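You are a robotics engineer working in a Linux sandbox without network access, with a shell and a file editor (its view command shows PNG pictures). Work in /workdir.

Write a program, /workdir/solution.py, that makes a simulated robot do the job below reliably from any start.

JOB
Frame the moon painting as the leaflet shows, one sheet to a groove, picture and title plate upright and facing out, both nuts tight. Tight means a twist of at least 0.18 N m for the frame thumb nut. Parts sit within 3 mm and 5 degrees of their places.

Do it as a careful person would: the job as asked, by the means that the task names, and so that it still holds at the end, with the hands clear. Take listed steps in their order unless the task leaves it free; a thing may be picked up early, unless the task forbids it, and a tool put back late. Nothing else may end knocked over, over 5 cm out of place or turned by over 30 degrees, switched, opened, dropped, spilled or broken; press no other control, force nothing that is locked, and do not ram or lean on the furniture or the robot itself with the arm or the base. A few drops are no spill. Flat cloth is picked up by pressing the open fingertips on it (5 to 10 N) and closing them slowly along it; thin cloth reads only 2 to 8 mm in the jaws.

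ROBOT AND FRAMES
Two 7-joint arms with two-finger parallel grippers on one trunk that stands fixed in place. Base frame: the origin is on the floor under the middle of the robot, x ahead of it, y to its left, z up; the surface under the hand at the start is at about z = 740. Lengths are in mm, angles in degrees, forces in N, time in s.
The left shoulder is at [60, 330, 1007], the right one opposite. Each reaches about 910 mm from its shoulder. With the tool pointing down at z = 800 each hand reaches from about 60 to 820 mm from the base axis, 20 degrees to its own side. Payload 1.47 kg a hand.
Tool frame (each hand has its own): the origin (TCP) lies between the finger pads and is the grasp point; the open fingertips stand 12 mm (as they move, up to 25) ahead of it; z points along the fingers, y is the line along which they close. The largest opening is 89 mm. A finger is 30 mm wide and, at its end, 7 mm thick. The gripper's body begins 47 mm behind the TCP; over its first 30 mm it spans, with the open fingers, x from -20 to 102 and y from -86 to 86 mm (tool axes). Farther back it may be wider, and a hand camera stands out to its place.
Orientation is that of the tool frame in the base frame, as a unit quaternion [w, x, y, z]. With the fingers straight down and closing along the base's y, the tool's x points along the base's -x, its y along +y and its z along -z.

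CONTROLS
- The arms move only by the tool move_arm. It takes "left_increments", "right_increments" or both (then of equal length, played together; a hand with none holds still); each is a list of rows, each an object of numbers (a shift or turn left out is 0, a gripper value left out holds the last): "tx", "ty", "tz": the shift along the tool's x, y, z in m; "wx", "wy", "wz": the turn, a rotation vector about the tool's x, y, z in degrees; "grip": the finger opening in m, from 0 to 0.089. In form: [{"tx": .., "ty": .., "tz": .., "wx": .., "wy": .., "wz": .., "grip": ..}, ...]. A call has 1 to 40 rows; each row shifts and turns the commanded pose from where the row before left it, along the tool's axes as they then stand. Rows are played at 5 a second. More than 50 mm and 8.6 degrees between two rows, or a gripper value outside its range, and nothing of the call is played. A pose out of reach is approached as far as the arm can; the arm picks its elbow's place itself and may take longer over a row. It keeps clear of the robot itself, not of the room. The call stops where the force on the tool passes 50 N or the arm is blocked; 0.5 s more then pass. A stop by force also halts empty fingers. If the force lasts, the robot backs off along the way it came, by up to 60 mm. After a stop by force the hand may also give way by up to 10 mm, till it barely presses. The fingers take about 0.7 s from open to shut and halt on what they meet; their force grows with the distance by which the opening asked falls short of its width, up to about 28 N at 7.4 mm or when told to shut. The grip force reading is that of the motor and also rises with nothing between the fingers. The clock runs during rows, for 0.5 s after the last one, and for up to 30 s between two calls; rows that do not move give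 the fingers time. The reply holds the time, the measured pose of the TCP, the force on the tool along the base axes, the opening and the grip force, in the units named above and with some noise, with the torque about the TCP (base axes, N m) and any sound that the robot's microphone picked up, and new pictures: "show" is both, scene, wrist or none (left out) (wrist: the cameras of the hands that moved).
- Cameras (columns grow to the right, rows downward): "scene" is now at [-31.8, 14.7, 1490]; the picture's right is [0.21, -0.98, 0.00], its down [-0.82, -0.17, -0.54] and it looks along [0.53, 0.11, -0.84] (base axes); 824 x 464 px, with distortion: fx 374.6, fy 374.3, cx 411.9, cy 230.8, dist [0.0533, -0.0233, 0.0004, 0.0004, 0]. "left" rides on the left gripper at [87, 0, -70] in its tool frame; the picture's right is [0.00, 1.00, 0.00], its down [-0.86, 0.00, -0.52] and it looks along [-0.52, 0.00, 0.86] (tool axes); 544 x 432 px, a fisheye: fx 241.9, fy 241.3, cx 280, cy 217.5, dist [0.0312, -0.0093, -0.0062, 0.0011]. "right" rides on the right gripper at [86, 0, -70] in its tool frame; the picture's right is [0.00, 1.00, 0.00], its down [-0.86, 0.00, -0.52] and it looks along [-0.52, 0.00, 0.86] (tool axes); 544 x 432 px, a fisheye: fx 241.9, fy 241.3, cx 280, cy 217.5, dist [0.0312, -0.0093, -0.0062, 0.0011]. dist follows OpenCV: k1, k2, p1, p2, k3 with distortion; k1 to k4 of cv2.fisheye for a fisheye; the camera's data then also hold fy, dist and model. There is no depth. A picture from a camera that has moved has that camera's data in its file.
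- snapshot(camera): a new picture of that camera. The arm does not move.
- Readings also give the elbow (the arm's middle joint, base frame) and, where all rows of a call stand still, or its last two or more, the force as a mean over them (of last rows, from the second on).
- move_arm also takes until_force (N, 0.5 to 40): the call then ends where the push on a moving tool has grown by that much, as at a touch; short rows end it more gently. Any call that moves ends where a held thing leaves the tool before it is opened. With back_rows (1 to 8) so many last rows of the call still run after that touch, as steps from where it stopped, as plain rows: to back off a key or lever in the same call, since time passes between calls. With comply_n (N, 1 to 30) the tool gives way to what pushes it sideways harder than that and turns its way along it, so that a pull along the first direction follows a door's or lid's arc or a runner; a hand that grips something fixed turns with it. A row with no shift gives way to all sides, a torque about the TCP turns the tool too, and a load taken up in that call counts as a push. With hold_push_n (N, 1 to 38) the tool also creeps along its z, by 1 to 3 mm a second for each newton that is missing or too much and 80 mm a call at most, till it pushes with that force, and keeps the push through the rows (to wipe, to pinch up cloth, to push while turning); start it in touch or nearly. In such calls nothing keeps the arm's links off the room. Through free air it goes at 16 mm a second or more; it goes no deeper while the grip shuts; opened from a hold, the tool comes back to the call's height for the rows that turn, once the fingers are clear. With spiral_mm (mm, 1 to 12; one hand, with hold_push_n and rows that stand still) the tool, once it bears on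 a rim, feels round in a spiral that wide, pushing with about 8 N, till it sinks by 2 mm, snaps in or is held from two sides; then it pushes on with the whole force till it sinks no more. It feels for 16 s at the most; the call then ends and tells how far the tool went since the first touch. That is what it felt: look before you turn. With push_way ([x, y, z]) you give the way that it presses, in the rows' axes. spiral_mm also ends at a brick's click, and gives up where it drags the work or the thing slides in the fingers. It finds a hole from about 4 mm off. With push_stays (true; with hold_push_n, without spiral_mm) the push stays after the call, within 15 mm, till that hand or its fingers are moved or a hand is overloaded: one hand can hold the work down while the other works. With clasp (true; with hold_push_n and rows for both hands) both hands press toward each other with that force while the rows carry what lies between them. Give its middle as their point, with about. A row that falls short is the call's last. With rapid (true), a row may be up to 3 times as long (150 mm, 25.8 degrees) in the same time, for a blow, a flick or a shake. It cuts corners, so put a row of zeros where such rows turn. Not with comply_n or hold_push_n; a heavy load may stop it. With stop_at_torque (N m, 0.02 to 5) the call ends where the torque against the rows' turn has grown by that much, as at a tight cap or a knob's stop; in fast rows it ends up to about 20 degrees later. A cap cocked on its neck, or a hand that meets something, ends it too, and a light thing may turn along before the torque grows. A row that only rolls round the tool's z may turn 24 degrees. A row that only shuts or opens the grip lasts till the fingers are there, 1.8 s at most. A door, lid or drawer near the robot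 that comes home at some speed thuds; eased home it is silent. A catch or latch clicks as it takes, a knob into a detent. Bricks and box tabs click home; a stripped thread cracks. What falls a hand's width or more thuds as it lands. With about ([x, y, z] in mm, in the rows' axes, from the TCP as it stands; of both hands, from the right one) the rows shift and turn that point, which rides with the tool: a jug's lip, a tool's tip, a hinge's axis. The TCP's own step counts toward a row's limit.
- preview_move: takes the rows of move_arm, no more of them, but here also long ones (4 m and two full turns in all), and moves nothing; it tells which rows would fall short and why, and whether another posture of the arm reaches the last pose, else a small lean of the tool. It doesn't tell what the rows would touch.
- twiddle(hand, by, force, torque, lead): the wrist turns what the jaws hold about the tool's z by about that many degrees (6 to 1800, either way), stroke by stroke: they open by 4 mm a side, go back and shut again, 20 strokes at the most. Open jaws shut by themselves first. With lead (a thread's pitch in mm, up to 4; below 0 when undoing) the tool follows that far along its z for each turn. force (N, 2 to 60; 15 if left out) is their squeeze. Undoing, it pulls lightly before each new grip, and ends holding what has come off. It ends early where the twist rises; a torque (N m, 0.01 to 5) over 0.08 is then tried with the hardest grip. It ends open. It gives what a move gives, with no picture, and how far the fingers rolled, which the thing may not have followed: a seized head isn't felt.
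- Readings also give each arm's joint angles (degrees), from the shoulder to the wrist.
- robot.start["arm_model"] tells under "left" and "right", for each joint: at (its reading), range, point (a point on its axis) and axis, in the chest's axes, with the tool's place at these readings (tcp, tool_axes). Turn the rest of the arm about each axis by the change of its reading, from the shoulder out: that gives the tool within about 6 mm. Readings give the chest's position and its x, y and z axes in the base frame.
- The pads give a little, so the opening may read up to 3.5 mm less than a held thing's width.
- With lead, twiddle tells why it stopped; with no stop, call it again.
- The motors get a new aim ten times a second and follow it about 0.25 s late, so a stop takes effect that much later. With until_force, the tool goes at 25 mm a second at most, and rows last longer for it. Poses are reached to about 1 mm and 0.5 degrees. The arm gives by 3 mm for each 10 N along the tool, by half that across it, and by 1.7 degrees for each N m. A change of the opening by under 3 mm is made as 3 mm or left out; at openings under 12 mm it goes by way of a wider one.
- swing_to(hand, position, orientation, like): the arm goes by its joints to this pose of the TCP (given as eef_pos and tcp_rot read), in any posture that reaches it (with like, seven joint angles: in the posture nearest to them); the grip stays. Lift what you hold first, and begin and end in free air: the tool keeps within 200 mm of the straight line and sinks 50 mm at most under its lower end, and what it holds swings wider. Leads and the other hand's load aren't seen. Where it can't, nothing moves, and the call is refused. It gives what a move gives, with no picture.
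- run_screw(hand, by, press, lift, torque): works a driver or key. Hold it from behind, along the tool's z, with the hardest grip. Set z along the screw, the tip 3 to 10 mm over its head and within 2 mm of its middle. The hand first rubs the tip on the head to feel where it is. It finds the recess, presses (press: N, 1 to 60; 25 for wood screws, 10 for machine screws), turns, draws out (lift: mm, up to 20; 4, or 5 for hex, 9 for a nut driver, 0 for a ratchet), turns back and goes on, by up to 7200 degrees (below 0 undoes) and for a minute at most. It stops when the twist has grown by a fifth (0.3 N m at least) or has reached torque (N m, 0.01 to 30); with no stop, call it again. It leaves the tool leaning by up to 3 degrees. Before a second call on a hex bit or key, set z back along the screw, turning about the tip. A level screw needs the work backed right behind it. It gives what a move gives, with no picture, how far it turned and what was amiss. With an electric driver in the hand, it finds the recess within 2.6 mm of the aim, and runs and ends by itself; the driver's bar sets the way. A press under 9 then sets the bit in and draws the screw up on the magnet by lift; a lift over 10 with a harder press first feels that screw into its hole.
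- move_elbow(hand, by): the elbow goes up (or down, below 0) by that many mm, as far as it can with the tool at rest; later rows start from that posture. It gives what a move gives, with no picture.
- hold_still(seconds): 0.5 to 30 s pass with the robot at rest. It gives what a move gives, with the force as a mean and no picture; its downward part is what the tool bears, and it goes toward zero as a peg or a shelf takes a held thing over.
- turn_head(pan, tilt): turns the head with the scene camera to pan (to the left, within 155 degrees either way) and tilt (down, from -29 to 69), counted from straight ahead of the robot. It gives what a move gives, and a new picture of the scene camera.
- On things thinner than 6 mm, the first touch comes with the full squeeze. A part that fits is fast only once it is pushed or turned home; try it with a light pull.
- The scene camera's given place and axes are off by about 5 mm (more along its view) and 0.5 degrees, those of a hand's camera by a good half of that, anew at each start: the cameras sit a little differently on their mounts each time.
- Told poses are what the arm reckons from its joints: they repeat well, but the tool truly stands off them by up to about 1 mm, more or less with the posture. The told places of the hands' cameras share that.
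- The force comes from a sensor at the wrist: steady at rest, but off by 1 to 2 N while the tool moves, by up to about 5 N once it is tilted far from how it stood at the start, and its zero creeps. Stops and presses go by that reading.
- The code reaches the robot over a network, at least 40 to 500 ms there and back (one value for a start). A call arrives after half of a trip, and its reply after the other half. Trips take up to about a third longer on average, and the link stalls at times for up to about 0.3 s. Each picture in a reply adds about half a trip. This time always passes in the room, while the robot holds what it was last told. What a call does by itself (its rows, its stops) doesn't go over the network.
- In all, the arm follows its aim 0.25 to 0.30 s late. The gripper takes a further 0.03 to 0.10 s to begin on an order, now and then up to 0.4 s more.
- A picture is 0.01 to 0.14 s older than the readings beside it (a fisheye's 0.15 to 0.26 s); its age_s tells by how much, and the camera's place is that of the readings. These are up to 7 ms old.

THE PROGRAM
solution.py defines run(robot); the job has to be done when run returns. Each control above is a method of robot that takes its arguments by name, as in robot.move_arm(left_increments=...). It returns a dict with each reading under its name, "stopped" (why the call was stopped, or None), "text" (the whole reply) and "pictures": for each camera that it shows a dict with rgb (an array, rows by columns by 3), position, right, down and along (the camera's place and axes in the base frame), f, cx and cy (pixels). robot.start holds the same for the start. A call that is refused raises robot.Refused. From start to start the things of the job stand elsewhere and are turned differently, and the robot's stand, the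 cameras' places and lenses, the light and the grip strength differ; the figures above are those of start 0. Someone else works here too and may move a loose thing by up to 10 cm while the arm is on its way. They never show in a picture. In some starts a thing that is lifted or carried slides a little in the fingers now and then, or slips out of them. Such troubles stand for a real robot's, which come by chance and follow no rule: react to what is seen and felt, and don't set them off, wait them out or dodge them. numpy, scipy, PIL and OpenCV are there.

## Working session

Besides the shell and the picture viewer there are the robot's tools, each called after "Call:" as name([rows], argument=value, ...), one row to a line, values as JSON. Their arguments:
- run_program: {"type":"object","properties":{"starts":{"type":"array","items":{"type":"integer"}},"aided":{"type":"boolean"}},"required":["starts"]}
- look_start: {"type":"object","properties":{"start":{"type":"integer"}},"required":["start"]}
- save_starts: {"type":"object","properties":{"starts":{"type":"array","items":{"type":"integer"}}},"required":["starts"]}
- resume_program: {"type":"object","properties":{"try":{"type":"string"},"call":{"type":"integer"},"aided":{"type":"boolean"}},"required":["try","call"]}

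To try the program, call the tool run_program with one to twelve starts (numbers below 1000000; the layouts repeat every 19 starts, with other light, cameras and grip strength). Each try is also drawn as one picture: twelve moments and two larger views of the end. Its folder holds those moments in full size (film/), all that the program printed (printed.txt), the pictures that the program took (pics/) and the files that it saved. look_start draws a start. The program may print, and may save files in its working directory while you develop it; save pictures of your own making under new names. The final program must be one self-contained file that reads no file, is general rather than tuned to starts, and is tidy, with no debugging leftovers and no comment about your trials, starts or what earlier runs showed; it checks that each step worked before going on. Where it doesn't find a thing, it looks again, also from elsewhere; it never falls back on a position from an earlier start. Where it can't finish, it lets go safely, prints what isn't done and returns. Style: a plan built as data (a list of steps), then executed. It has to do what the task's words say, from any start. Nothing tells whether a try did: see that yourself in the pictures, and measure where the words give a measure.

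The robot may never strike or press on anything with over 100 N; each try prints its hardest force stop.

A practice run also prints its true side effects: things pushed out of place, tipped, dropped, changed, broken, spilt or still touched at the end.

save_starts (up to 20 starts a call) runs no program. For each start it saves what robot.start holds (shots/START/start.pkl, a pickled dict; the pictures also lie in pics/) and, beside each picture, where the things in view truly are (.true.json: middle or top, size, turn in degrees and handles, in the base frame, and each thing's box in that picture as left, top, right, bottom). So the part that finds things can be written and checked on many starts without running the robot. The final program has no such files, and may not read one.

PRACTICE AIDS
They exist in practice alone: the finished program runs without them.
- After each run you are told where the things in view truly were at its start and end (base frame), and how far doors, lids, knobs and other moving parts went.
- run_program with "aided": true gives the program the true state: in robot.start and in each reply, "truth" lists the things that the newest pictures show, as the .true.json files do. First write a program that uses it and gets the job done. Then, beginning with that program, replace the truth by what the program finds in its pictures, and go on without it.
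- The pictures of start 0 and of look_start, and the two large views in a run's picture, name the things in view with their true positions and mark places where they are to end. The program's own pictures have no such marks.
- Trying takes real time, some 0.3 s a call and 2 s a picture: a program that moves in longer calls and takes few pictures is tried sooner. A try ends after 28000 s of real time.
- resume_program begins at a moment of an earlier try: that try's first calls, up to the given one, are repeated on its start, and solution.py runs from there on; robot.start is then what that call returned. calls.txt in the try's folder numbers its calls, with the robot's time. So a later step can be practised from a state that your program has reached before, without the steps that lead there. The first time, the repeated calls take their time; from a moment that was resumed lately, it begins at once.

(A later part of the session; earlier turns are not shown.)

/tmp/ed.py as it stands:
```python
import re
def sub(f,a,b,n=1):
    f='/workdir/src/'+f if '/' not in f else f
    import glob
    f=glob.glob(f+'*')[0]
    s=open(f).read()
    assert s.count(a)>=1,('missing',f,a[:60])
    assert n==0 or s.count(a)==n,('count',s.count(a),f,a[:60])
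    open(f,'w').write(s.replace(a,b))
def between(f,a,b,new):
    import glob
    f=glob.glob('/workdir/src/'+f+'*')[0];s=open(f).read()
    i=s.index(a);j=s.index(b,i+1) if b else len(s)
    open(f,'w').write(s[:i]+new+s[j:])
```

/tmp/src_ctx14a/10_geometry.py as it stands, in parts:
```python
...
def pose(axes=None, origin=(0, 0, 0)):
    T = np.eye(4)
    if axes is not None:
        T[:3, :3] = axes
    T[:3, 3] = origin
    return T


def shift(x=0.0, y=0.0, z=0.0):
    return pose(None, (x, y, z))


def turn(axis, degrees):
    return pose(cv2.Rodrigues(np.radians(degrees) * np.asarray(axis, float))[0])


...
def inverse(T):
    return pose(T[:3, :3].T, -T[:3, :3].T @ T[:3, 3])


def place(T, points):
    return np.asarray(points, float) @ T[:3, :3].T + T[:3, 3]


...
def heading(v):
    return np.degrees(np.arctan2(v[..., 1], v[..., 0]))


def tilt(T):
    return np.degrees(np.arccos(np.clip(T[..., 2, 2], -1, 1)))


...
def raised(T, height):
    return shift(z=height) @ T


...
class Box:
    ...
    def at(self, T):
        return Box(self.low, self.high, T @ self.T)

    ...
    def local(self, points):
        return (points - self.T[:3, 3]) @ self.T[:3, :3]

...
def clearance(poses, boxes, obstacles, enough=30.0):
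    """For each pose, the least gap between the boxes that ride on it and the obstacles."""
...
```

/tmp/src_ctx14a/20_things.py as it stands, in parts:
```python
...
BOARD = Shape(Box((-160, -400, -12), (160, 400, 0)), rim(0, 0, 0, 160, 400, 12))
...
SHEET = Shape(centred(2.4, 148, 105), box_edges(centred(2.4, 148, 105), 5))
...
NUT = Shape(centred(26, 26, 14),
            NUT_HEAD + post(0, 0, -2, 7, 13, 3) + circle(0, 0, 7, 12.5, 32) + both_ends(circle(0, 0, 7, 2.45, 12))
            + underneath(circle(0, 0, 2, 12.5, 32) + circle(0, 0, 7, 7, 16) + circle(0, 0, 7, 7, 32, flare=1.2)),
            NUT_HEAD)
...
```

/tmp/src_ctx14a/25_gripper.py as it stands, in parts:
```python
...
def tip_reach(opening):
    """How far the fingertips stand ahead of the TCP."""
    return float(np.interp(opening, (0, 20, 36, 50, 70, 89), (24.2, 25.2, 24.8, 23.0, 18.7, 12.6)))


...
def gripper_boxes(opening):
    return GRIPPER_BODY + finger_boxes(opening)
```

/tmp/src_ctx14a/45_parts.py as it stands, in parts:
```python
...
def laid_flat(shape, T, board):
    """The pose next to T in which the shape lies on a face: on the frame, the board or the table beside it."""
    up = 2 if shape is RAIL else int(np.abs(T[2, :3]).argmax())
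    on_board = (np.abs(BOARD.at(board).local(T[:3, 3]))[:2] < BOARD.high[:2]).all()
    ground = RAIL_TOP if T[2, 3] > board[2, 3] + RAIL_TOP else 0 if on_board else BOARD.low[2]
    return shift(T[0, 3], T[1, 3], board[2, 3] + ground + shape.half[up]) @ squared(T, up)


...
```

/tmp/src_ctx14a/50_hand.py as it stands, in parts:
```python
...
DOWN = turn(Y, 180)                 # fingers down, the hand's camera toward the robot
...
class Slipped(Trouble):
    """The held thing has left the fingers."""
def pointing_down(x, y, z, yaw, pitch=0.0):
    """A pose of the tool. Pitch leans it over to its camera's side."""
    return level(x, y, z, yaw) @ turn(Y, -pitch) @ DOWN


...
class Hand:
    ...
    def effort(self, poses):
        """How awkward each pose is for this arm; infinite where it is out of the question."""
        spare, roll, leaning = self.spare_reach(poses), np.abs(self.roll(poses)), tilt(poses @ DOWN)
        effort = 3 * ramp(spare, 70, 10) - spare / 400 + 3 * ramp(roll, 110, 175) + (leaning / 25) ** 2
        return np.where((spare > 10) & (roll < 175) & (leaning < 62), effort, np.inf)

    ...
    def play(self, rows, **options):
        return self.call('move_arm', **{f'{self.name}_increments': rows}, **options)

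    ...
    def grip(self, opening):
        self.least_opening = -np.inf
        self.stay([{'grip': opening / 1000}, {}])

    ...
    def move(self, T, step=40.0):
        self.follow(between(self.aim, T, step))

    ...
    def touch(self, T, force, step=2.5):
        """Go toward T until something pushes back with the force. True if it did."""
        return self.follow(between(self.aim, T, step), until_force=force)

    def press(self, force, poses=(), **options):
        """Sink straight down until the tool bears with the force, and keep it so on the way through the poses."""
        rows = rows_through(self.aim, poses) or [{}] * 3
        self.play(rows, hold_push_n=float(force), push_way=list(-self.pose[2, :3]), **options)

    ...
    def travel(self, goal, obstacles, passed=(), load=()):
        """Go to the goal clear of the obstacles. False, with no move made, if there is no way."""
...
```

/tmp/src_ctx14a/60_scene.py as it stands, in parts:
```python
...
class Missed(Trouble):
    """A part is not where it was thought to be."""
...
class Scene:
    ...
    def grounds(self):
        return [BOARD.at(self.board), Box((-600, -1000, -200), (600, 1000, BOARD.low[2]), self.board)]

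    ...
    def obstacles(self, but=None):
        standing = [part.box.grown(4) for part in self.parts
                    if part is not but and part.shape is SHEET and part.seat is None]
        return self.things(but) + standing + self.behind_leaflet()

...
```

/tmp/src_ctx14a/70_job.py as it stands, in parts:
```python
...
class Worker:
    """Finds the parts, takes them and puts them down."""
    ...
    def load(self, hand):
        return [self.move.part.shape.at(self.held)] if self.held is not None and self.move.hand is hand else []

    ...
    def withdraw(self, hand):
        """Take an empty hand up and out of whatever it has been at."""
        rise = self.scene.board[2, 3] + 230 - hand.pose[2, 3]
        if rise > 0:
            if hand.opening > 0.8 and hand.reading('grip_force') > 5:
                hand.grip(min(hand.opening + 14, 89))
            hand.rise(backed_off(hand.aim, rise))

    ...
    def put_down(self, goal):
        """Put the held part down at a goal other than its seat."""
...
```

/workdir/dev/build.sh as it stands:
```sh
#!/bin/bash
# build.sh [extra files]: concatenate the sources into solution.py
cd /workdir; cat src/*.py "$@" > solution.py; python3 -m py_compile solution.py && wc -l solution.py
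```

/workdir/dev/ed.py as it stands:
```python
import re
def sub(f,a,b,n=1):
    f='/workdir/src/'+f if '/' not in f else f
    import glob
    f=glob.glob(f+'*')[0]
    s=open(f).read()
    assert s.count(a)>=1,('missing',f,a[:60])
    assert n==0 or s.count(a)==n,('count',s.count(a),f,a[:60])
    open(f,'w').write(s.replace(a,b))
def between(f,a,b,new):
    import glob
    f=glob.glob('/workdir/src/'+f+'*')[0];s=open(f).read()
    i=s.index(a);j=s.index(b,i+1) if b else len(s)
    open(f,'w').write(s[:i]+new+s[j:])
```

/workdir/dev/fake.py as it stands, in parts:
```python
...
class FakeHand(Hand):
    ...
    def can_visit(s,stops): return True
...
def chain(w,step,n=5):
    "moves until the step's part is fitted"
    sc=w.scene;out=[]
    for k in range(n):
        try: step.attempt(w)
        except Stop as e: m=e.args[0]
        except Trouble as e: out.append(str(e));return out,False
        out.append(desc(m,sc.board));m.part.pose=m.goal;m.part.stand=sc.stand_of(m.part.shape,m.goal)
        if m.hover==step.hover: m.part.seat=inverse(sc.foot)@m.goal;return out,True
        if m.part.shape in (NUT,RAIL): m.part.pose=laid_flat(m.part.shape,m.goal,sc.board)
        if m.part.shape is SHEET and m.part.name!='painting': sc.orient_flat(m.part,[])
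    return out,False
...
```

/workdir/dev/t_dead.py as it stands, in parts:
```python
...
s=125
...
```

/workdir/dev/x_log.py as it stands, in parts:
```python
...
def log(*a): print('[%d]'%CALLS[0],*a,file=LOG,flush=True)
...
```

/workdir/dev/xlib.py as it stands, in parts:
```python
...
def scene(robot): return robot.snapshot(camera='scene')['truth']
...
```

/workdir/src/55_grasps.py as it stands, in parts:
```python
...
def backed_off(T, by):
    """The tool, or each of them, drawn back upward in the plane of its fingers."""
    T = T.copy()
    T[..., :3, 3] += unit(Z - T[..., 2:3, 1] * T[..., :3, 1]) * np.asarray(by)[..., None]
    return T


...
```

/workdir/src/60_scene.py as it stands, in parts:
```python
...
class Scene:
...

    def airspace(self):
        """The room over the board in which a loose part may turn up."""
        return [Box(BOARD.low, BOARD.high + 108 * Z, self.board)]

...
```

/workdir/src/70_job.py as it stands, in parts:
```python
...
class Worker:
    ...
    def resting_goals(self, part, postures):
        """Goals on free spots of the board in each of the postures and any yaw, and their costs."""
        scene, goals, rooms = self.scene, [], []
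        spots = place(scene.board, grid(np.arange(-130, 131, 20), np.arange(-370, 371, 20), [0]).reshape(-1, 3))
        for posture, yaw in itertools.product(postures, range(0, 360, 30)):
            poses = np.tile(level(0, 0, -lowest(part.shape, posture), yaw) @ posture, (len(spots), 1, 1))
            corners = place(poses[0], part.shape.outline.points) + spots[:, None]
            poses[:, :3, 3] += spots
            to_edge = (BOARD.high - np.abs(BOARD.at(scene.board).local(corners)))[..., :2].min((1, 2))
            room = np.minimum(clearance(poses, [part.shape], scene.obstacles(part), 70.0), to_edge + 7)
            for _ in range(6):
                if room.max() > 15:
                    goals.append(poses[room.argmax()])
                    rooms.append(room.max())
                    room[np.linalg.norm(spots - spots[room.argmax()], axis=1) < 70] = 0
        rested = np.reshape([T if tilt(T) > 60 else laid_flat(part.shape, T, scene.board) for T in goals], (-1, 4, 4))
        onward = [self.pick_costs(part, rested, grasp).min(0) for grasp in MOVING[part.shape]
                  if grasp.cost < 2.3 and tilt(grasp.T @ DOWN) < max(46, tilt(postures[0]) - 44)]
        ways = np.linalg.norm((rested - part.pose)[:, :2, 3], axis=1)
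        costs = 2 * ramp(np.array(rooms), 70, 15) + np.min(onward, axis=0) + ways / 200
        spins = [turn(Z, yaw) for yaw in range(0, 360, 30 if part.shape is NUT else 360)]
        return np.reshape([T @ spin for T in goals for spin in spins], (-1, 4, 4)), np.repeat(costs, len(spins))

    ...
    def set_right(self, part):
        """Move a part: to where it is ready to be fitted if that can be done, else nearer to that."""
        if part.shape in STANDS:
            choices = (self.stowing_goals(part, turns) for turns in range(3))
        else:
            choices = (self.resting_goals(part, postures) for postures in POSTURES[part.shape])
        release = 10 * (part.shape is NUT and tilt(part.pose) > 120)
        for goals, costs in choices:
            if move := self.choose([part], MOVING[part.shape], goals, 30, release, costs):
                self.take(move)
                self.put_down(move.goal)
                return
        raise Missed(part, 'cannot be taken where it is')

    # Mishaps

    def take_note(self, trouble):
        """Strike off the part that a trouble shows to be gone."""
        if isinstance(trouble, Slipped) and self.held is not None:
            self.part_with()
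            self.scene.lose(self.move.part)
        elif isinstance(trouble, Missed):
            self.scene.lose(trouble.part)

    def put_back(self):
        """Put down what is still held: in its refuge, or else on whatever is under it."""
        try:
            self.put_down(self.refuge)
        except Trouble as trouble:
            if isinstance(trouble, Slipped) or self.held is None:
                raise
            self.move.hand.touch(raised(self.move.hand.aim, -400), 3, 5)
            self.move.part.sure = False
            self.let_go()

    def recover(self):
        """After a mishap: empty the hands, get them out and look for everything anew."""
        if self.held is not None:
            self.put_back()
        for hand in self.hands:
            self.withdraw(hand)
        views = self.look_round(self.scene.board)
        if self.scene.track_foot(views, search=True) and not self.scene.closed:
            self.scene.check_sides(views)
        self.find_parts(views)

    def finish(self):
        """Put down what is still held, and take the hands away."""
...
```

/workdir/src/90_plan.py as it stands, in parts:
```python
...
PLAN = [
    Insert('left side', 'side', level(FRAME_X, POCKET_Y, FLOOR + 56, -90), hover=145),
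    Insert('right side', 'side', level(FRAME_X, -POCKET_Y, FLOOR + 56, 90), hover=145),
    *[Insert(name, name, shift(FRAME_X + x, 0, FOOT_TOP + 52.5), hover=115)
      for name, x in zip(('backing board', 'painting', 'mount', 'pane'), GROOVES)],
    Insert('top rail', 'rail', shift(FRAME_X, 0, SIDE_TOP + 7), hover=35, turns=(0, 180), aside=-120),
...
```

```bash
cd /workdir && python3 - <<'E'
import sys;sys.path.insert(0,'dev')
from ed import *
sub('60','''    def airspace(self):''','''    def space_round(self, part, poses):
        """For each pose of a part, how far it is from other things and from hanging over the board's edge."""
        corners = part.shape.outline.points @ poses[:, :3, :3].transpose(0, 2, 1) + poses[:, None, :3, 3]
        to_edge = (BOARD.high - np.abs(BOARD.at(self.board).local(corners)))[..., :2].min((1, 2))
        return np.minimum(clearance(poses, [part.shape], self.obstacles(part), 70.0), to_edge + 7)

    def airspace(self):''')
sub('70','''            corners = place(poses[0], part.shape.outline.points) + spots[:, None]
            poses[:, :3, 3] += spots
            to_edge = (BOARD.high - np.abs(BOARD.at(scene.board).local(corners)))[..., :2].min((1, 2))
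            room = np.minimum(clearance(poses, [part.shape], scene.obstacles(part), 70.0), to_edge + 7)
''','''            poses[:, :3, 3] += spots
            room = scene.space_round(part, poses)
''')
sub('70','''                self.put_down(move.goal)
                return
        raise Missed(part, 'cannot be taken where it is')
''','''                self.put_down(move.goal)
                return
        if part.shape is SHEET or not self.slide_out(part):
            raise Missed(part, 'cannot be taken where it is')

    def slides(self, part):
        """Ways to slide a part to where it has more space: the cost, the hand, its first pose and the shifts."""
        top = part.pose[:3, 3] + Z * (part.shape.half / (np.abs(part.pose[2, :3]) + 1e-6)).min()
        for yaw, length in itertools.product(range(0, 360, 30), (30, 50, 70)):
            way = pose(self.scene.foot[:3, :3], top) @ turn(Z, yaw)
            shifts = np.array([shift(*along * way[:3, 0]) for along in range(0, length + 1, 5)])
            space = self.scene.space_round(part, shifts @ raised(part.pose, 1))
            landed = self.scene.space_round(part, laid_flat(part.shape, shifts[-1] @ part.pose, self.scene.board)[None])
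            if landed[0] < max(space[0], 0) + 15 or space.min() < min(space[0], 4) - 0.5:
                continue
            for leaning, roll in itertools.product((0, 20, 40), range(0, 360, 90)):
                tool = way @ turn(Y, leaning) @ pointing_down(0, 0, 0, roll)
                tool = tool @ shift(*np.sign(tool[2, :3].round(2)) * (15, 7.5, tip_reach(0)))   # its lowest edge leads
                if self.room(shifts @ raised(tool, 1), part, 0, 40).min() > 2:
                    for hand in self.hands:
                        yield hand.effort(shifts @ tool).max() + length / 20 - landed[0] / 8, hand, tool, shifts

    def slide_out(self, part):
        """Press the shut fingertips on a part that is hemmed in and slide it out. False if there is no way."""
        for cost, hand, tool, shifts in sorted(self.slides(part), key=lambda slide: slide[0])[:20]:
            above = backed_off(tool, 40)
            if cost < np.inf and hand.can_visit([above, tool, shifts[-1] @ tool]):
                hand.grip(0)
                if self.travel(hand, above):
                    hand.touch(raised(tool, -5), 3, 2)
                    hand.press(5, list(shifts @ hand.aim))
                    part.pose = part.left_at = laid_flat(part.shape, shifts[-1] @ part.pose, self.scene.board)
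                    part.sure = False
                    self.withdraw(hand)
                    return True
        return False
''')
E
cat >> dev/fake.py <<'E'
def _slide(w,part):
    S=sorted(w.slides(part),key=lambda s:s[0])
    if not S or S[0][0]==np.inf: return False
    c,h,tool,sh=S[0];raise Slid('slide %s lean %.0f by %s'%(h.name[0],tilt(tool@DOWN),(sh[-1][:3,3]@w.scene.foot[:3,:3])[:2].round()),part,laid_flat(part.shape,sh[-1]@part.pose,w.scene.board))
class Slid(Exception): pass
Worker.slide_out=_slide
E
sed -i 's/^        except Stop as e: m=e.args\[0\]/        except Slid as e: out.append(e.args[0]);e.args[1].pose=e.args[2];continue\n&/' dev/fake.py
cd dev; OMP_NUM_THREADS=1 timeout 280 python3 t_railnear.py | grep "^(125" | cut -c1-150;OMP_NUM_THREADS=1 timeout 280 python3 t_dead.py | grep -v mount
```

```text
(125, -105, 0, 0, 7, 0) True l w40 op64 c0.0 lean 0>0 sp209 roll -80>97 to [37, 1, 135] t0 | 0s
(125, -95, 0, 0, 7, 0) True l w40 op50 c1.0 lean 0>0 sp209 roll -81>97 to [37, 1, 135] t0 | 0s
(125, -85, 0, 0, 7, 0) True slide l lean 0 by [-30.   0.] | l w40 op64 c0.0 lean 0>0 sp209 roll -80>-83 to [37, 1, 135] t0 | 2s
(125, -80, 10, 0, 7, 0) True slide l lean 0 by [-30.   0.] | l w40 op64 c0.0 lean 0>0 sp209 roll 98>97 to [37, 1, 135] t0 | 2s
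(125, -75, 0, 0, 7, 0) True slide l lean 0 by [-43.  25.] | l w40 op64 c0.0 lean 0>0 sp209 roll -84>97 to [37, 1, 135] t0 | 2s
(125, -68, 0, 0, 7, 0) True slide l lean 0 by [-50.   0.] | l w40 op64 c0.0 lean 0>0 sp209 roll -80>97 to [37, 1, 135] t0 | 2s
(125, -68, 40, 0, 7, 0) True slide l lean 0 by [-50.   0.] | l w40 op64 c0.0 lean 0>0 sp209 roll -86>97 to [37, 1, 135] t0 | 2s
(125, -80, 0, 8, 7, 0) True slide l lean 0 by [-43.  25.] | l w40 op64 c0.0 lean 0>0 sp209 roll -76>-83 to [37, 1, 135] t0 | 2s
(125, -95, 0, -15, 7, 0) True l w40 op50 c1.0 lean 0>0 sp209 roll -96>97 to [37, 1, 135] t0 | 0s
(125, -115, 0, 30, 7, 0) True l w40 op64 c0.0 lean 0>0 sp209 roll -50>97 to [37, 1, 135] t0 | 0s
(125, 70, 0, 0, 7, 0) False slide l lean 20 by [ 26. -15.] | the rail cannot be taken where it is | 3s
(125, 80, 0, 0, 7, 0) False the rail cannot be taken where it is | 1s
(125, 90, 0, 5, 7, 0) False the rail cannot be taken where it is | 1s
(125, 105, 0, 0, 7, 0) True l w40 op50 c1.0 lean 0>0 sp146 roll -84>-83 to [37, 1, 135] t0 | 0s
(125, 125, 0, 0, 7, 0) True l w40 op64 c0.0 lean 0>0 sp127 roll -84>97 to [37, 1, 135] t0 | 0s
(125, -58, 0, 0, 21, -55) True slide l lean 20 by [-61.  35.] | l w40 op64 c0.0 lean 0>0 sp209 roll -86>-83 to [37, 1, 135] t0 | 2s
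(125, -62, 0, 0, 16, -32) None None
(125, -60, 0, 0, 20, 90) False slide l lean 20 by [-61.  35.] | the rail cannot be taken where it is | 2s
(125, -75, 0, 0, 20, 90) True l w14 op34 c1.0 lean 0>40 sp316 roll -81>-77 to [-90, -10, 20] t50 | l w40 op64 c0.0 lean 0>0 sp209 roll -77>97 to [37, 
(125, -30, 0, 0, 41.5, 90) False slide l lean 0 by [-70.   0.] | slide l lean 0 by [-25.  43.] | the rail cannot be taken where it is | 3s
(125, 8, 0, 0, 160.2, 0) True l w40 op64 c0.0 lean 0>0 sp190 roll -83>97 to [37, 1, 135] t0 | 0s
(125, 8, 10, 12, 138, 0) None None
(125, 62, 0, 0, 16, 32) None None
('nut', -59, 0, 0, 7, 0) True slide l lean 40 by [-61.  35.] | l w26 op46 c0.0 lean 0>0 sp211 roll 49>42 to [39, 85, 155] t0 | 17s
('nut', -63, 0, 0, 7, 0) True l w26 op46 c0.7 lean 15>15 sp230 roll -171>-107 to [39, 85, 155] t0 | 1s
('nut', -70, 0, 0, 7, 0) True l w26 op46 c0.7 lean 15>15 sp230 roll -171>-107 to [39, 85, 155] t0 | 1s
('nut', -80, 0, 0, 7, 0) True l w26 op46 c0.7 lean 15>15 sp230 roll -156>-107 to [39, 85, 155] t0 | 1s
('nut', 59, 0, 0, 7, 0) False the nut cannot be taken where it is | 16s
('nut', 65, 0, 0, 7, 0) True l w26 op46 c0.7 lean 15>15 sp113 roll 7>-107 to [39, 85, 155] t0 | 1s
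('nut', 75, 0, 0, 7, 0) True l w26 op46 c0.7 lean 15>15 sp103 roll 6>-107 to [39, 85, 155] t0 | 1s
('nut', 0, 124, 0, 7, 0) True slide l lean 40 by [-25.  43.] | l w26 op46 c0.0 lean 0>0 sp211 roll 92>102 to [39, 85, 155] t0 | 17s
('nut', 0, 132, 0, 7, 0) True l w26 op46 c1.4 lean 30>30 sp211 roll 80>-106 to [39, 85, 155] t0 | 1s
('nut', -30, 0, 0, 28.5, 0) True slide l lean 40 by [-70.   0.] | l w26 op46 c0.0 lean 0>0 sp211 roll -95>-108 to [39, 85, 155] t0 | 18s
('nut', -20, 0, 0, 28.5, 0) True slide l lean 40 by [-70.   0.] | l w26 op46 c0.7 lean 15>15 sp230 roll -125>-107 to [39, 85, 155] t0 | 19s
('nut', -30, 80, 0, 28.5, 0) True slide l lean 40 by [-70.   0.] | l w26 op46 c0.0 lean 0>0 sp211 roll 42>42 to [39, 85, 155] t0 | 18s
('nut', 36, 0, 0, 28.5, 0) True l w26 op46 c1.4 lean 30>30 sp66 roll 7>-106 to [39, 85, 155] t0 | 1s
('plate', -60, 0, 0, 1.2, 90) True slide l lean 40 by [-50.   0.] | l w60 op70 c2.5 lean 0>0 sp291 roll -170>67 to [-40, 240, 16] t90 | l w60 op74 c0.7 lean 30>60 sp327 roll -112>41 to 
('plate', -70, 0, 0, 1.2, 90) True slide l lean 0 by [-50.   0.] | l w60 op70 c2.5 lean 0>0 sp291 roll -170>67 to [-40, 240, 16] t90 | l w60 op74 c0.7 lean 30>60 sp327 roll -112>41 to [
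('plate', -80, 0, 90, 1.2, 90) True slide l lean 0 by [-30.   0.] | l w60 op70 c2.5 lean 0>0 sp291 roll 100>67 to [-40, 240, 16] t90 | l w60 op74 c0.0 lean 35>55 sp209 roll 66>41 to [-11
('plate', -100, 0, 30, 1.2, 90) True l w60 op70 c2.5 lean 0>0 sp291 roll -140>67 to [-40, 240, 16] t90 | l w60 op74 c0.7 lean 30>60 sp327 roll -112>41 to [-115, -190, 15] t0 | r w60 op80 
('plate', 60, 0, 0, 1.2, 90) False the plate cannot be taken where it is | 1s
('plate', -30, 0, 0, 22.7, 90) True slide l lean 40 by [-70.   0.] | l w60 op70 c2.5 lean 0>0 sp291 roll -170>67 to [-40, 240, 16] t90 | l w60 op74 c0.7 lean 30>60 sp327 roll -112>41 to 
('plate', -20, 0, 0, 22.7, 90) True slide l lean 40 by [-70.   0.] | l w60 op70 c2.5 lean 0>0 sp291 roll -171>67 to [-40, 240, 16] t90 | l w60 op74 c0.7 lean 30>60 sp327 roll -112>41 to 
('plate', -40, 20, 60, 22.7, 90) True slide l lean 40 by [-70.   0.] | l w60 op70 c2.5 lean 0>0 sp291 roll 67>67 to [-40, 240, 16] t90 | l w60 op74 c0.0 lean 35>55 sp209 roll 66>41 to [-11
('side', -65, 0, 90, 12.5, 90) True slide l lean 0 by [-50.   0.] | l w36 op60 c0.7 lean 45>45 sp98 roll -88>-71 to [36, -81, 72] t0 | 3s
('side', -75, 0, 90, 12.5, 90) True slide l lean 0 by [-43.  25.] | l w36 op60 c0.7 lean 45>45 sp98 roll -92>-71 to [36, -81, 72] t0 | 3s
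('side', -65, 80, 90, 12.5, 90) True slide l lean 20 by [-50.   0.] | l w36 op60 c0.7 lean 45>45 sp98 roll -101>-71 to [36, -81, 72] t0 | 3s
('side', 65, 80, 90, 12.5, 90) True slide l lean 20 by [ 26. -15.] | l w36 op46 c1.7 lean 45>45 sp98 roll -96>-71 to [36, -81, 72] t0 | 3s
('side', 0, 130, 0, 12.5, 90) True slide l lean 20 by [-25.  43.] | l w36 op46 c1.7 lean 30>60 sp88 roll -13>-14 to [-90, 150, 56] t0 | l w36 op60 c0.0 lean 0>0 sp157 roll -13>107 to [3
('side', -110, 0, 0, 12.5, 90) True l w36 op60 c2.1 lean 45>45 sp110 roll -171>-71 to [36, -81, 72] t0 | 0s
```

```bash
cd /workdir && cat > dev/x_dead.py <<'E'

# dev: drop parts next to the foot
DROPS=None
_carry=Worker.carry
def carry(w,goal):
    global DROPS
    if DROPS is None:
        g=np.random.default_rng(int(w.robot.start['pictures']['left']['rgb'].sum()));u=g.uniform
        DROPS=dict(rail=(u(-85,-58),u(-8,8)),nut=(u(-50,-26),u(-70,70)),plate=(u(-68,-36),u(-20,20)));log('DROPS',DROPS)
    m,sc=w.move,w.scene;h=m.hand
    if m.part.name in DROPS and sys._getframe(1).f_code.co_name=='attempt':
        x,y=DROPS.pop(m.part.name);R=pose((inverse(sc.foot)@m.goal)[:3,:3])
        if m.part.shape is NUT: R=pose((inverse(sc.foot)@pointing_down(0,0,0,heading(sc.foot[:3,0])+180,30)@w.held)[:3,:3]);R=turn(Z,heading(R[:3,0]))
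        for z in range(20,220,5):
            T=sc.foot@shift(x,y,z)@R
            if clearance([T@inverse(w.held)],gripper_boxes(min(h.opening+28,89))+w.load(h),sc.obstacles(m.part)+sc.grounds())[0]>6: break
        if w.travel(h,T@inverse(w.held)):
            h.least_opening=-np.inf
            h.play([{'grip':min(h.opening+28,89)/1000},{}]);log('DROP',m.part.name,x,y,z)
            raise Slipped('INJECTED')
    return _carry(w,goal)
Worker.carry=carry
_so=Worker.slide_out
def slide_out(w,part):
    T=part.pose;log('SLIDE?',part.name,'at',(inverse(w.scene.foot)@T)[:3,3],'tilt %.0f'%tilt(T));r=_so(w,part);log('SLID',r,'to',(inverse(w.scene.foot)@part.pose)[:3,3]);return r
Worker.slide_out=slide_out
del PLAN[8:11]
E
dev/build.sh dev/x_log.py dev/x_dead.py
```

```text
2503 solution.py
```

Call:
run_program(starts=[119,115,124,117,120,126], aided=true)

```text
start 119: the program ran to its end; ended at 733 s after 353 calls; force stops 0; side effects: none; picture: runs/046_start119/film.png
truly, at the start (base frame, mm): frame foot middle [456.0, 88.0, 829.0], turned -90.0 degrees; grooved frame side middle [299.0, 312.0, 808.0], turned 98.0 degrees; grooved frame side middle [576.0, 124.0, 808.0], turned 85.0 degrees; backing board middle [485.0, 378.0, 808.0], turned -90.0 degrees; moon painting middle [380.0, -201.0, 808.0], turned -90.0 degrees; window mount middle [385.0, 379.0, 808.0], turned -90.0 degrees; acrylic pane middle [486.0, -202.0, 808.0], turned -90.0 degrees; frame top rail middle [341.0, 89.0, 759.0], turned -90.0 degrees; title plate middle [309.0, -101.0, 767.0], turned -90.0 degrees; frame thumb nut middle [364.0, 235.0, 759.0], turned -34.0 degrees; frame thumb nut middle [258.0, 76.0, 753.0], turned -34.0 degrees; picture frame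 board middle [426.0, 88.0, 757.0], turned -90.0 degrees
truly, at the end (base frame, mm): frame foot middle [456.0, 88.0, 829.0], turned -90.0 degrees; grooved frame side middle [465.0, 170.0, 824.0], turned -90.0 degrees; grooved frame side middle [464.0, 7.0, 824.0], turned 90.0 degrees; backing board middle [474.0, 89.0, 826.0], turned -90.0 degrees; moon painting middle [468.0, 87.0, 826.0], turned -90.0 degrees; window mount middle [462.0, 88.0, 826.0], turned -91.0 degrees; acrylic pane middle [455.0, 89.0, 826.0], turned -90.0 degrees; frame top rail middle [388.0, 83.0, 759.0], turned -91.0 degrees; title plate middle [309.0, -101.0, 767.0], turned -90.0 degrees; frame thumb nut middle [364.0, 235.0, 759.0], turned -34.0 degrees; frame thumb nut middle [258.0, 76.0, 753.0], turned -33.0 degrees; picture frame board middle [426.0, 88.0, 757.0], turned -90.0 degrees; picture frame leaflet middle [740.0, 118.0, 873.0], turned -91.0 degrees
top rail: INJECTED; looking again.
edges,T,views,blockers,spread,reaches,pivot);who=sys._getframe(1).f_code.co_name
          ~~~~~~~^^^^^^^^^^^^^^^^^^^^^^^^^^^^^^^^^^^^^^^^^^^^^
  File "solution.py", line 723, in locate
    fit = Fit(terms, [*spread] + [0.5] * 3 * len(views) * slips, reaches)
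  File "solution.py", line 511, in __init__
    slopes = np.vstack([self.slopes(term) for term in terms])
    return _nx.concatenate(arrs, 0, dtype=dtype, casting=casting)
           ~~~~~~~~~~~~~~~^^^^^^^^^^^^^^^^^^^^^^^^^^^^^^^^^^^^^^^
ValueError: need at least one array to concatenate

start 115: the program ran to its end; ended at 3123 s after 1365 calls; force stops 0; side effects: none; picture: runs/046_start115/film.png
truly, at the start (base frame, mm): frame foot middle [570.0, 110.0, 829.0], turned -92.0 degrees; grooved frame side middle [397.0, 174.0, 808.0], turned 112.0 degrees; grooved frame side middle [400.0, 85.0, 808.0], turned 5.0 degrees; backing board middle [605.0, 399.0, 808.0], turned -92.0 degrees; moon painting middle [489.0, -178.0, 808.0], turned -92.0 degrees; window mount middle [505.0, 402.0, 808.0], turned -92.0 degrees; acrylic pane middle [595.0, -180.0, 808.0], turned -92.0 degrees; frame top rail middle [455.0, 113.0, 759.0], turned -92.0 degrees; title plate middle [420.0, -76.0, 767.0], turned -92.0 degrees; frame thumb nut middle [570.0, 280.0, 759.0], turned 95.0 degrees; frame thumb nut middle [478.0, -33.0, 759.0], turned -145.0 degrees; picture frame board middle [540.0, 111.0, 757.0], turned -92.0 degrees; picture frame leaflet middle [846.0, 138.0, 873.0], turned -90.0 degrees
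truly, at the end (base frame, mm): frame foot middle [570.0, 110.0, 829.0], turned -91.0 degrees; grooved frame side middle [580.0, 191.0, 824.0], turned -91.0 degrees; grooved frame side middle [577.0, 29.0, 824.0], turned 89.0 degrees; moon painting middle [582.0, 110.0, 826.0], turned -91.0 degrees; window mount middle [575.0, 110.0, 826.0], turned -91.0 degrees; acrylic pane middle [569.0, 111.0, 826.0], turned -91.0 degrees; frame top rail middle [579.0, 109.0, 887.0], turned -91.0 degrees; title plate middle [511.0, 118.0, 753.0], turned -94.0 degrees; frame thumb nut middle [513.0, 75.0, 765.0], turned 89.0 degrees; frame thumb nut middle [580.0, 193.0, 907.0], turned 94.0 degrees
top rail: INJECTED; looking again.
top rail: the rail is not where it was; looking again.
top rail: the rail is not where it was; looking again.
left nut: INJECTED; looking again.
title plate: INJECTED; looking again.
title plate: the plate cannot be taken where it is; looking again.
title plate: the plate cannot be taken where it is; looking again.
title plate: the plate cannot be taken where it is; looking again.
title plate: the plate is not where it was; looking again.
title plate: the plate cannot be taken where it is; looking again.
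title plate: the plate cannot be taken where it is; looking again.
title plate: the plate cannot be taken where it is; looking again.
title plate: the plate cannot be taken where it is; looking again.
title plate: the plate is not where it was; looking again.
title plate: the plate cannot be taken where it is; looking again.
title plate: the plate cannot be taken where it is; looking again.
title plate: the plate cannot be taken where it is; looking again.
solution.py:2444: RuntimeWarning: invalid value encountered in arccos
  log('FLAT',part.name,r,'v',[v.n for v in views],'at',(inverse(self.board)@part.pose)[:3,3],'normal %.0f'%np.degrees(np.arccos(abs(part.pose[2,0]))),'stand'*bool(part.stand),t and 'err %s tilt %.0f/%d'%(part.pose[:3,3]-t[0]['centre'],tilt(part.pose),t[0]['tilt']))
title plate: the plate is not where it was; looking again.
Stopped: the step "title plate" keeps failing. Not done: title plate.

start 124: the program ran to its end; ended at 933 s after 473 calls; force stops 0; side effects: none; picture: runs/046_start124/film.png
truly, at the start (base frame, mm): frame foot middle [513.0, 130.0, 829.0], turned -91.0 degrees; grooved frame side middle [604.0, 241.0, 808.0], turned 31.0 degrees; grooved frame side middle [376.0, 23.0, 808.0], turned 128.0 degrees; backing board middle [545.0, 420.0, 808.0], turned -91.0 degrees; moon painting middle [435.0, -158.0, 808.0], turned -91.0 degrees; window mount middle [445.0, 422.0, 808.0], turned -91.0 degrees; acrylic pane middle [541.0, -160.0, 808.0], turned -91.0 degrees; frame top rail middle [392.0, 168.0, 759.0], turned 67.0 degrees; title plate middle [365.0, -57.0, 767.0], turned -91.0 degrees; frame thumb nut middle [510.0, 270.0, 759.0], turned -17.0 degrees; frame thumb nut middle [506.0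, -25.0, 759.0], turned -106.0 degrees; picture frame board middle [483.0, 131.0, 757.0], turned -91.0 degrees; picture frame leaflet middle [764.0, 131.0, 873.0], turned -91.0 degrees
truly, at the end (base frame, mm): frame foot middle [514.0, 130.0, 829.0], turned -91.0 degrees; grooved frame side middle [521.0, 48.0, 824.0], turned 89.0 degrees; grooved frame side middle [523.0, 211.0, 824.0], turned -91.0 degrees; moon painting middle [525.0, 129.0, 826.0], turned -91.0 degrees; window mount middle [519.0, 131.0, 826.0], turned -91.0 degrees; acrylic pane middle [512.0, 130.0, 826.0], turned -91.0 degrees; frame top rail middle [522.0, 130.0, 887.0], turned -91.0 degrees; title plate middle [459.0, 120.0, 760.0], turned -91.0 degrees; frame thumb nut middle [523.0, 213.0, 907.0], turned 133.0 degrees; frame thumb nut middle [488.0, 142.0, 781.0], turned 44.0 degrees
top rail: INJECTED; looking again.
left nut: INJECTED; looking again.
title plate: INJECTED; looking again.

start 117: the program ran to its end; ended at 2510 s after 1091 calls; force stops 2, the hardest at 50 N; side effects: none; picture: runs/046_start117/film.png
truly, at the start (base frame, mm): frame foot middle [471.0, 204.0, 829.0], turned -90.0 degrees; grooved frame side middle [579.0, 298.0, 808.0], turned -168.0 degrees; grooved frame side middle [441.0, 25.0, 808.0], turned 64.0 degrees; backing board middle [501.0, 494.0, 808.0], turned -90.0 degrees; moon painting middle [396.0, -85.0, 808.0], turned -90.0 degrees; window mount middle [401.0, 495.0, 808.0], turned -90.0 degrees; acrylic pane middle [501.0, -86.0, 808.0], turned -90.0 degrees; frame top rail middle [356.0, 205.0, 759.0], turned -90.0 degrees; title plate middle [325.0, 15.0, 767.0], turned -90.0 degrees; frame thumb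 nut middle [384.0, 350.0, 759.0], turned -100.0 degrees; frame thumb nut middle [290.0, 97.0, 759.0], turned -7.0 degrees; picture frame board middle [441.0, 204.0, 757.0], turned -90.0 degrees; picture frame leaflet middle [762.0, 257.0, 873.0], turned -88.0 degrees
truly, at the end (base frame, mm): frame foot middle [475.0, 203.0, 829.0], turned -91.0 degrees; grooved frame side middle [484.0, 284.0, 824.0], turned -91.0 degrees; grooved frame side middle [481.0, 121.0, 824.0], turned 89.0 degrees; backing board middle [492.0, 202.0, 826.0], turned -91.0 degrees; moon painting middle [486.0, 203.0, 826.0], turned -91.0 degrees; window mount middle [479.0, 203.0, 826.0], turned -91.0 degrees; acrylic pane middle [473.0, 202.0, 826.0], turned -91.0 degrees; frame top rail middle [399.0, 196.0, 759.0], turned -91.0 degrees; title plate middle [325.0, 15.0, 767.0], turned -90.0 degrees; frame thumb nut middle [384.0, 350.0, 759.0], turned -100.0 degrees; frame thumb nut middle [290.0, 97.0, 759.0], turned -7.0 degrees
top rail: INJECTED; looking again.
Stopped: the step "top rail" keeps failing. Not done: top rail, left nut, title plate.

start 120: the program ran to its end; ended at 1257 s after 575 calls; force stops 0; side effects: none; picture: runs/046_start120/film.png
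truly, at the start (base frame, mm): frame foot middle [516.0, 165.0, 829.0], turned -89.0 degrees; grooved frame side middle [624.0, 196.0, 808.0], turned 159.0 degrees; grooved frame side middle [553.0, 13.0, 808.0], turned -2.0 degrees; backing board middle [537.0, 455.0, 808.0], turned -89.0 degrees; moon painting middle [448.0, -126.0, 808.0], turned -89.0 degrees; window mount middle [437.0, 454.0, 808.0], turned -89.0 degrees; acrylic pane middle [553.0, -124.0, 808.0], turned -89.0 degrees; frame top rail middle [401.0, 163.0, 759.0], turned -89.0 degrees; title plate middle [374.0, -28.0, 767.0], turned -89.0 degrees; frame thumb nut middle [434.0, 326.0, 759.0], turned -133.0 degrees; frame thumb nut middle [656.0, 113.0, 751.0], turned 86.0 degrees; picture frame board middle [486.0, 164.0, 757.0], turned -89.0 degrees
truly, at the end (base frame, mm): frame foot middle [516.0, 165.0, 829.0], turned -89.0 degrees; grooved frame side middle [523.0, 246.0, 824.0], turned -89.0 degrees; grooved frame side middle [526.0, 83.0, 824.0], turned 91.0 degrees; moon painting middle [527.0, 165.0, 826.0], turned -89.0 degrees; window mount middle [521.0, 165.0, 826.0], turned -89.0 degrees; acrylic pane middle [515.0, 164.0, 826.0], turned -89.0 degrees; frame top rail middle [525.0, 164.0, 887.0], turned -89.0 degrees; title plate middle [485.0, 165.0, 779.0], turned -89.0 degrees; frame thumb nut middle [523.0, 248.0, 907.0], turned 1.0 degrees
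top rail: INJECTED; looking again.
left nut: INJECTED; looking again.
left nut: the nut cannot be taken where it is; looking again.
title plate: INJECTED; looking again.

start 126: the program ran to its end; ended at 2246 s after 1075 calls; force stops 1, the hardest at 50 N; side effects: none; picture: runs/046_start126/film.png
truly, at the start (base frame, mm): frame foot middle [410.0, 253.0, 829.0], turned -91.0 degrees; grooved frame side middle [238.0, 379.0, 808.0], turned -91.0 degrees; grooved frame side middle [527.0, 295.0, 808.0], turned -107.0 degrees; backing board middle [443.0, 542.0, 808.0], turned -91.0 degrees; moon painting middle [332.0, -35.0, 808.0], turned -91.0 degrees; window mount middle [343.0, 544.0, 808.0], turned -91.0 degrees; acrylic pane middle [437.0, -38.0, 808.0], turned -91.0 degrees; frame top rail middle [295.0, 255.0, 759.0], turned -91.0 degrees; title plate middle [262.0, 66.0, 767.0], turned -91.0 degrees; frame thumb nut middle [389.0, 432.0, 759.0], turned 12.0 degrees; frame thumb nut middle [517.0, 218.0, 759.0], turned 127.0 degrees; picture frame leaflet middle [707.0, 149.0, 873.0], turned -78.0 degrees; picture frame board middle [380.0, 254.0, 757.0], turned -91.0 degrees
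truly, at the end (base frame, mm): frame foot middle [411.0, 253.0, 829.0], turned -92.0 degrees; grooved frame side middle [421.0, 334.0, 824.0], turned -92.0 degrees; grooved frame side middle [417.0, 171.0, 824.0], turned 88.0 degrees; backing board middle [429.0, 252.0, 826.0], turned -92.0 degrees; moon painting middle [423.0, 252.0, 826.0], turned -91.0 degrees; window mount middle [416.0, 252.0, 826.0], turned -91.0 degrees; acrylic pane middle [409.0, 253.0, 826.0], turned -92.0 degrees; frame top rail middle [346.0, 251.0, 759.0], turned 88.0 degrees; title plate middle [262.0, 66.0, 767.0], turned -91.0 degrees; frame thumb nut middle [389.0, 432.0, 759.0], turned 12.0 degrees; frame thumb nut middle [517.0, 218.0, 759.0], turned 127.0 degrees
right side: it slipped out of the left hand; looking again.
pane: it slipped out of the left hand; looking again.
top rail: INJECTED; looking again.
top rail: the rail is not where it was; looking again.
top rail: the rail is not where it was; looking again.
top rail: the rail is not where it was; looking again.
top rail: the rail is not where it was; looking again.
top rail: the rail is not where it was; looking again.
top rail: the left hand did not get to its pose stopped in row 22 (left hand): the force on the tool passed its limit at 50 N (the readings are from after the stop); the commanded pose is now the measured one; looking again.
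top rail: the rail is not where it was; looking again.
top rail: the rail is not where it was; looking again.
top rail: the rail is not where it was; looking again.
Stopped: the step "top rail" keeps failing. Not done: top rail, left nut, title plate.
```

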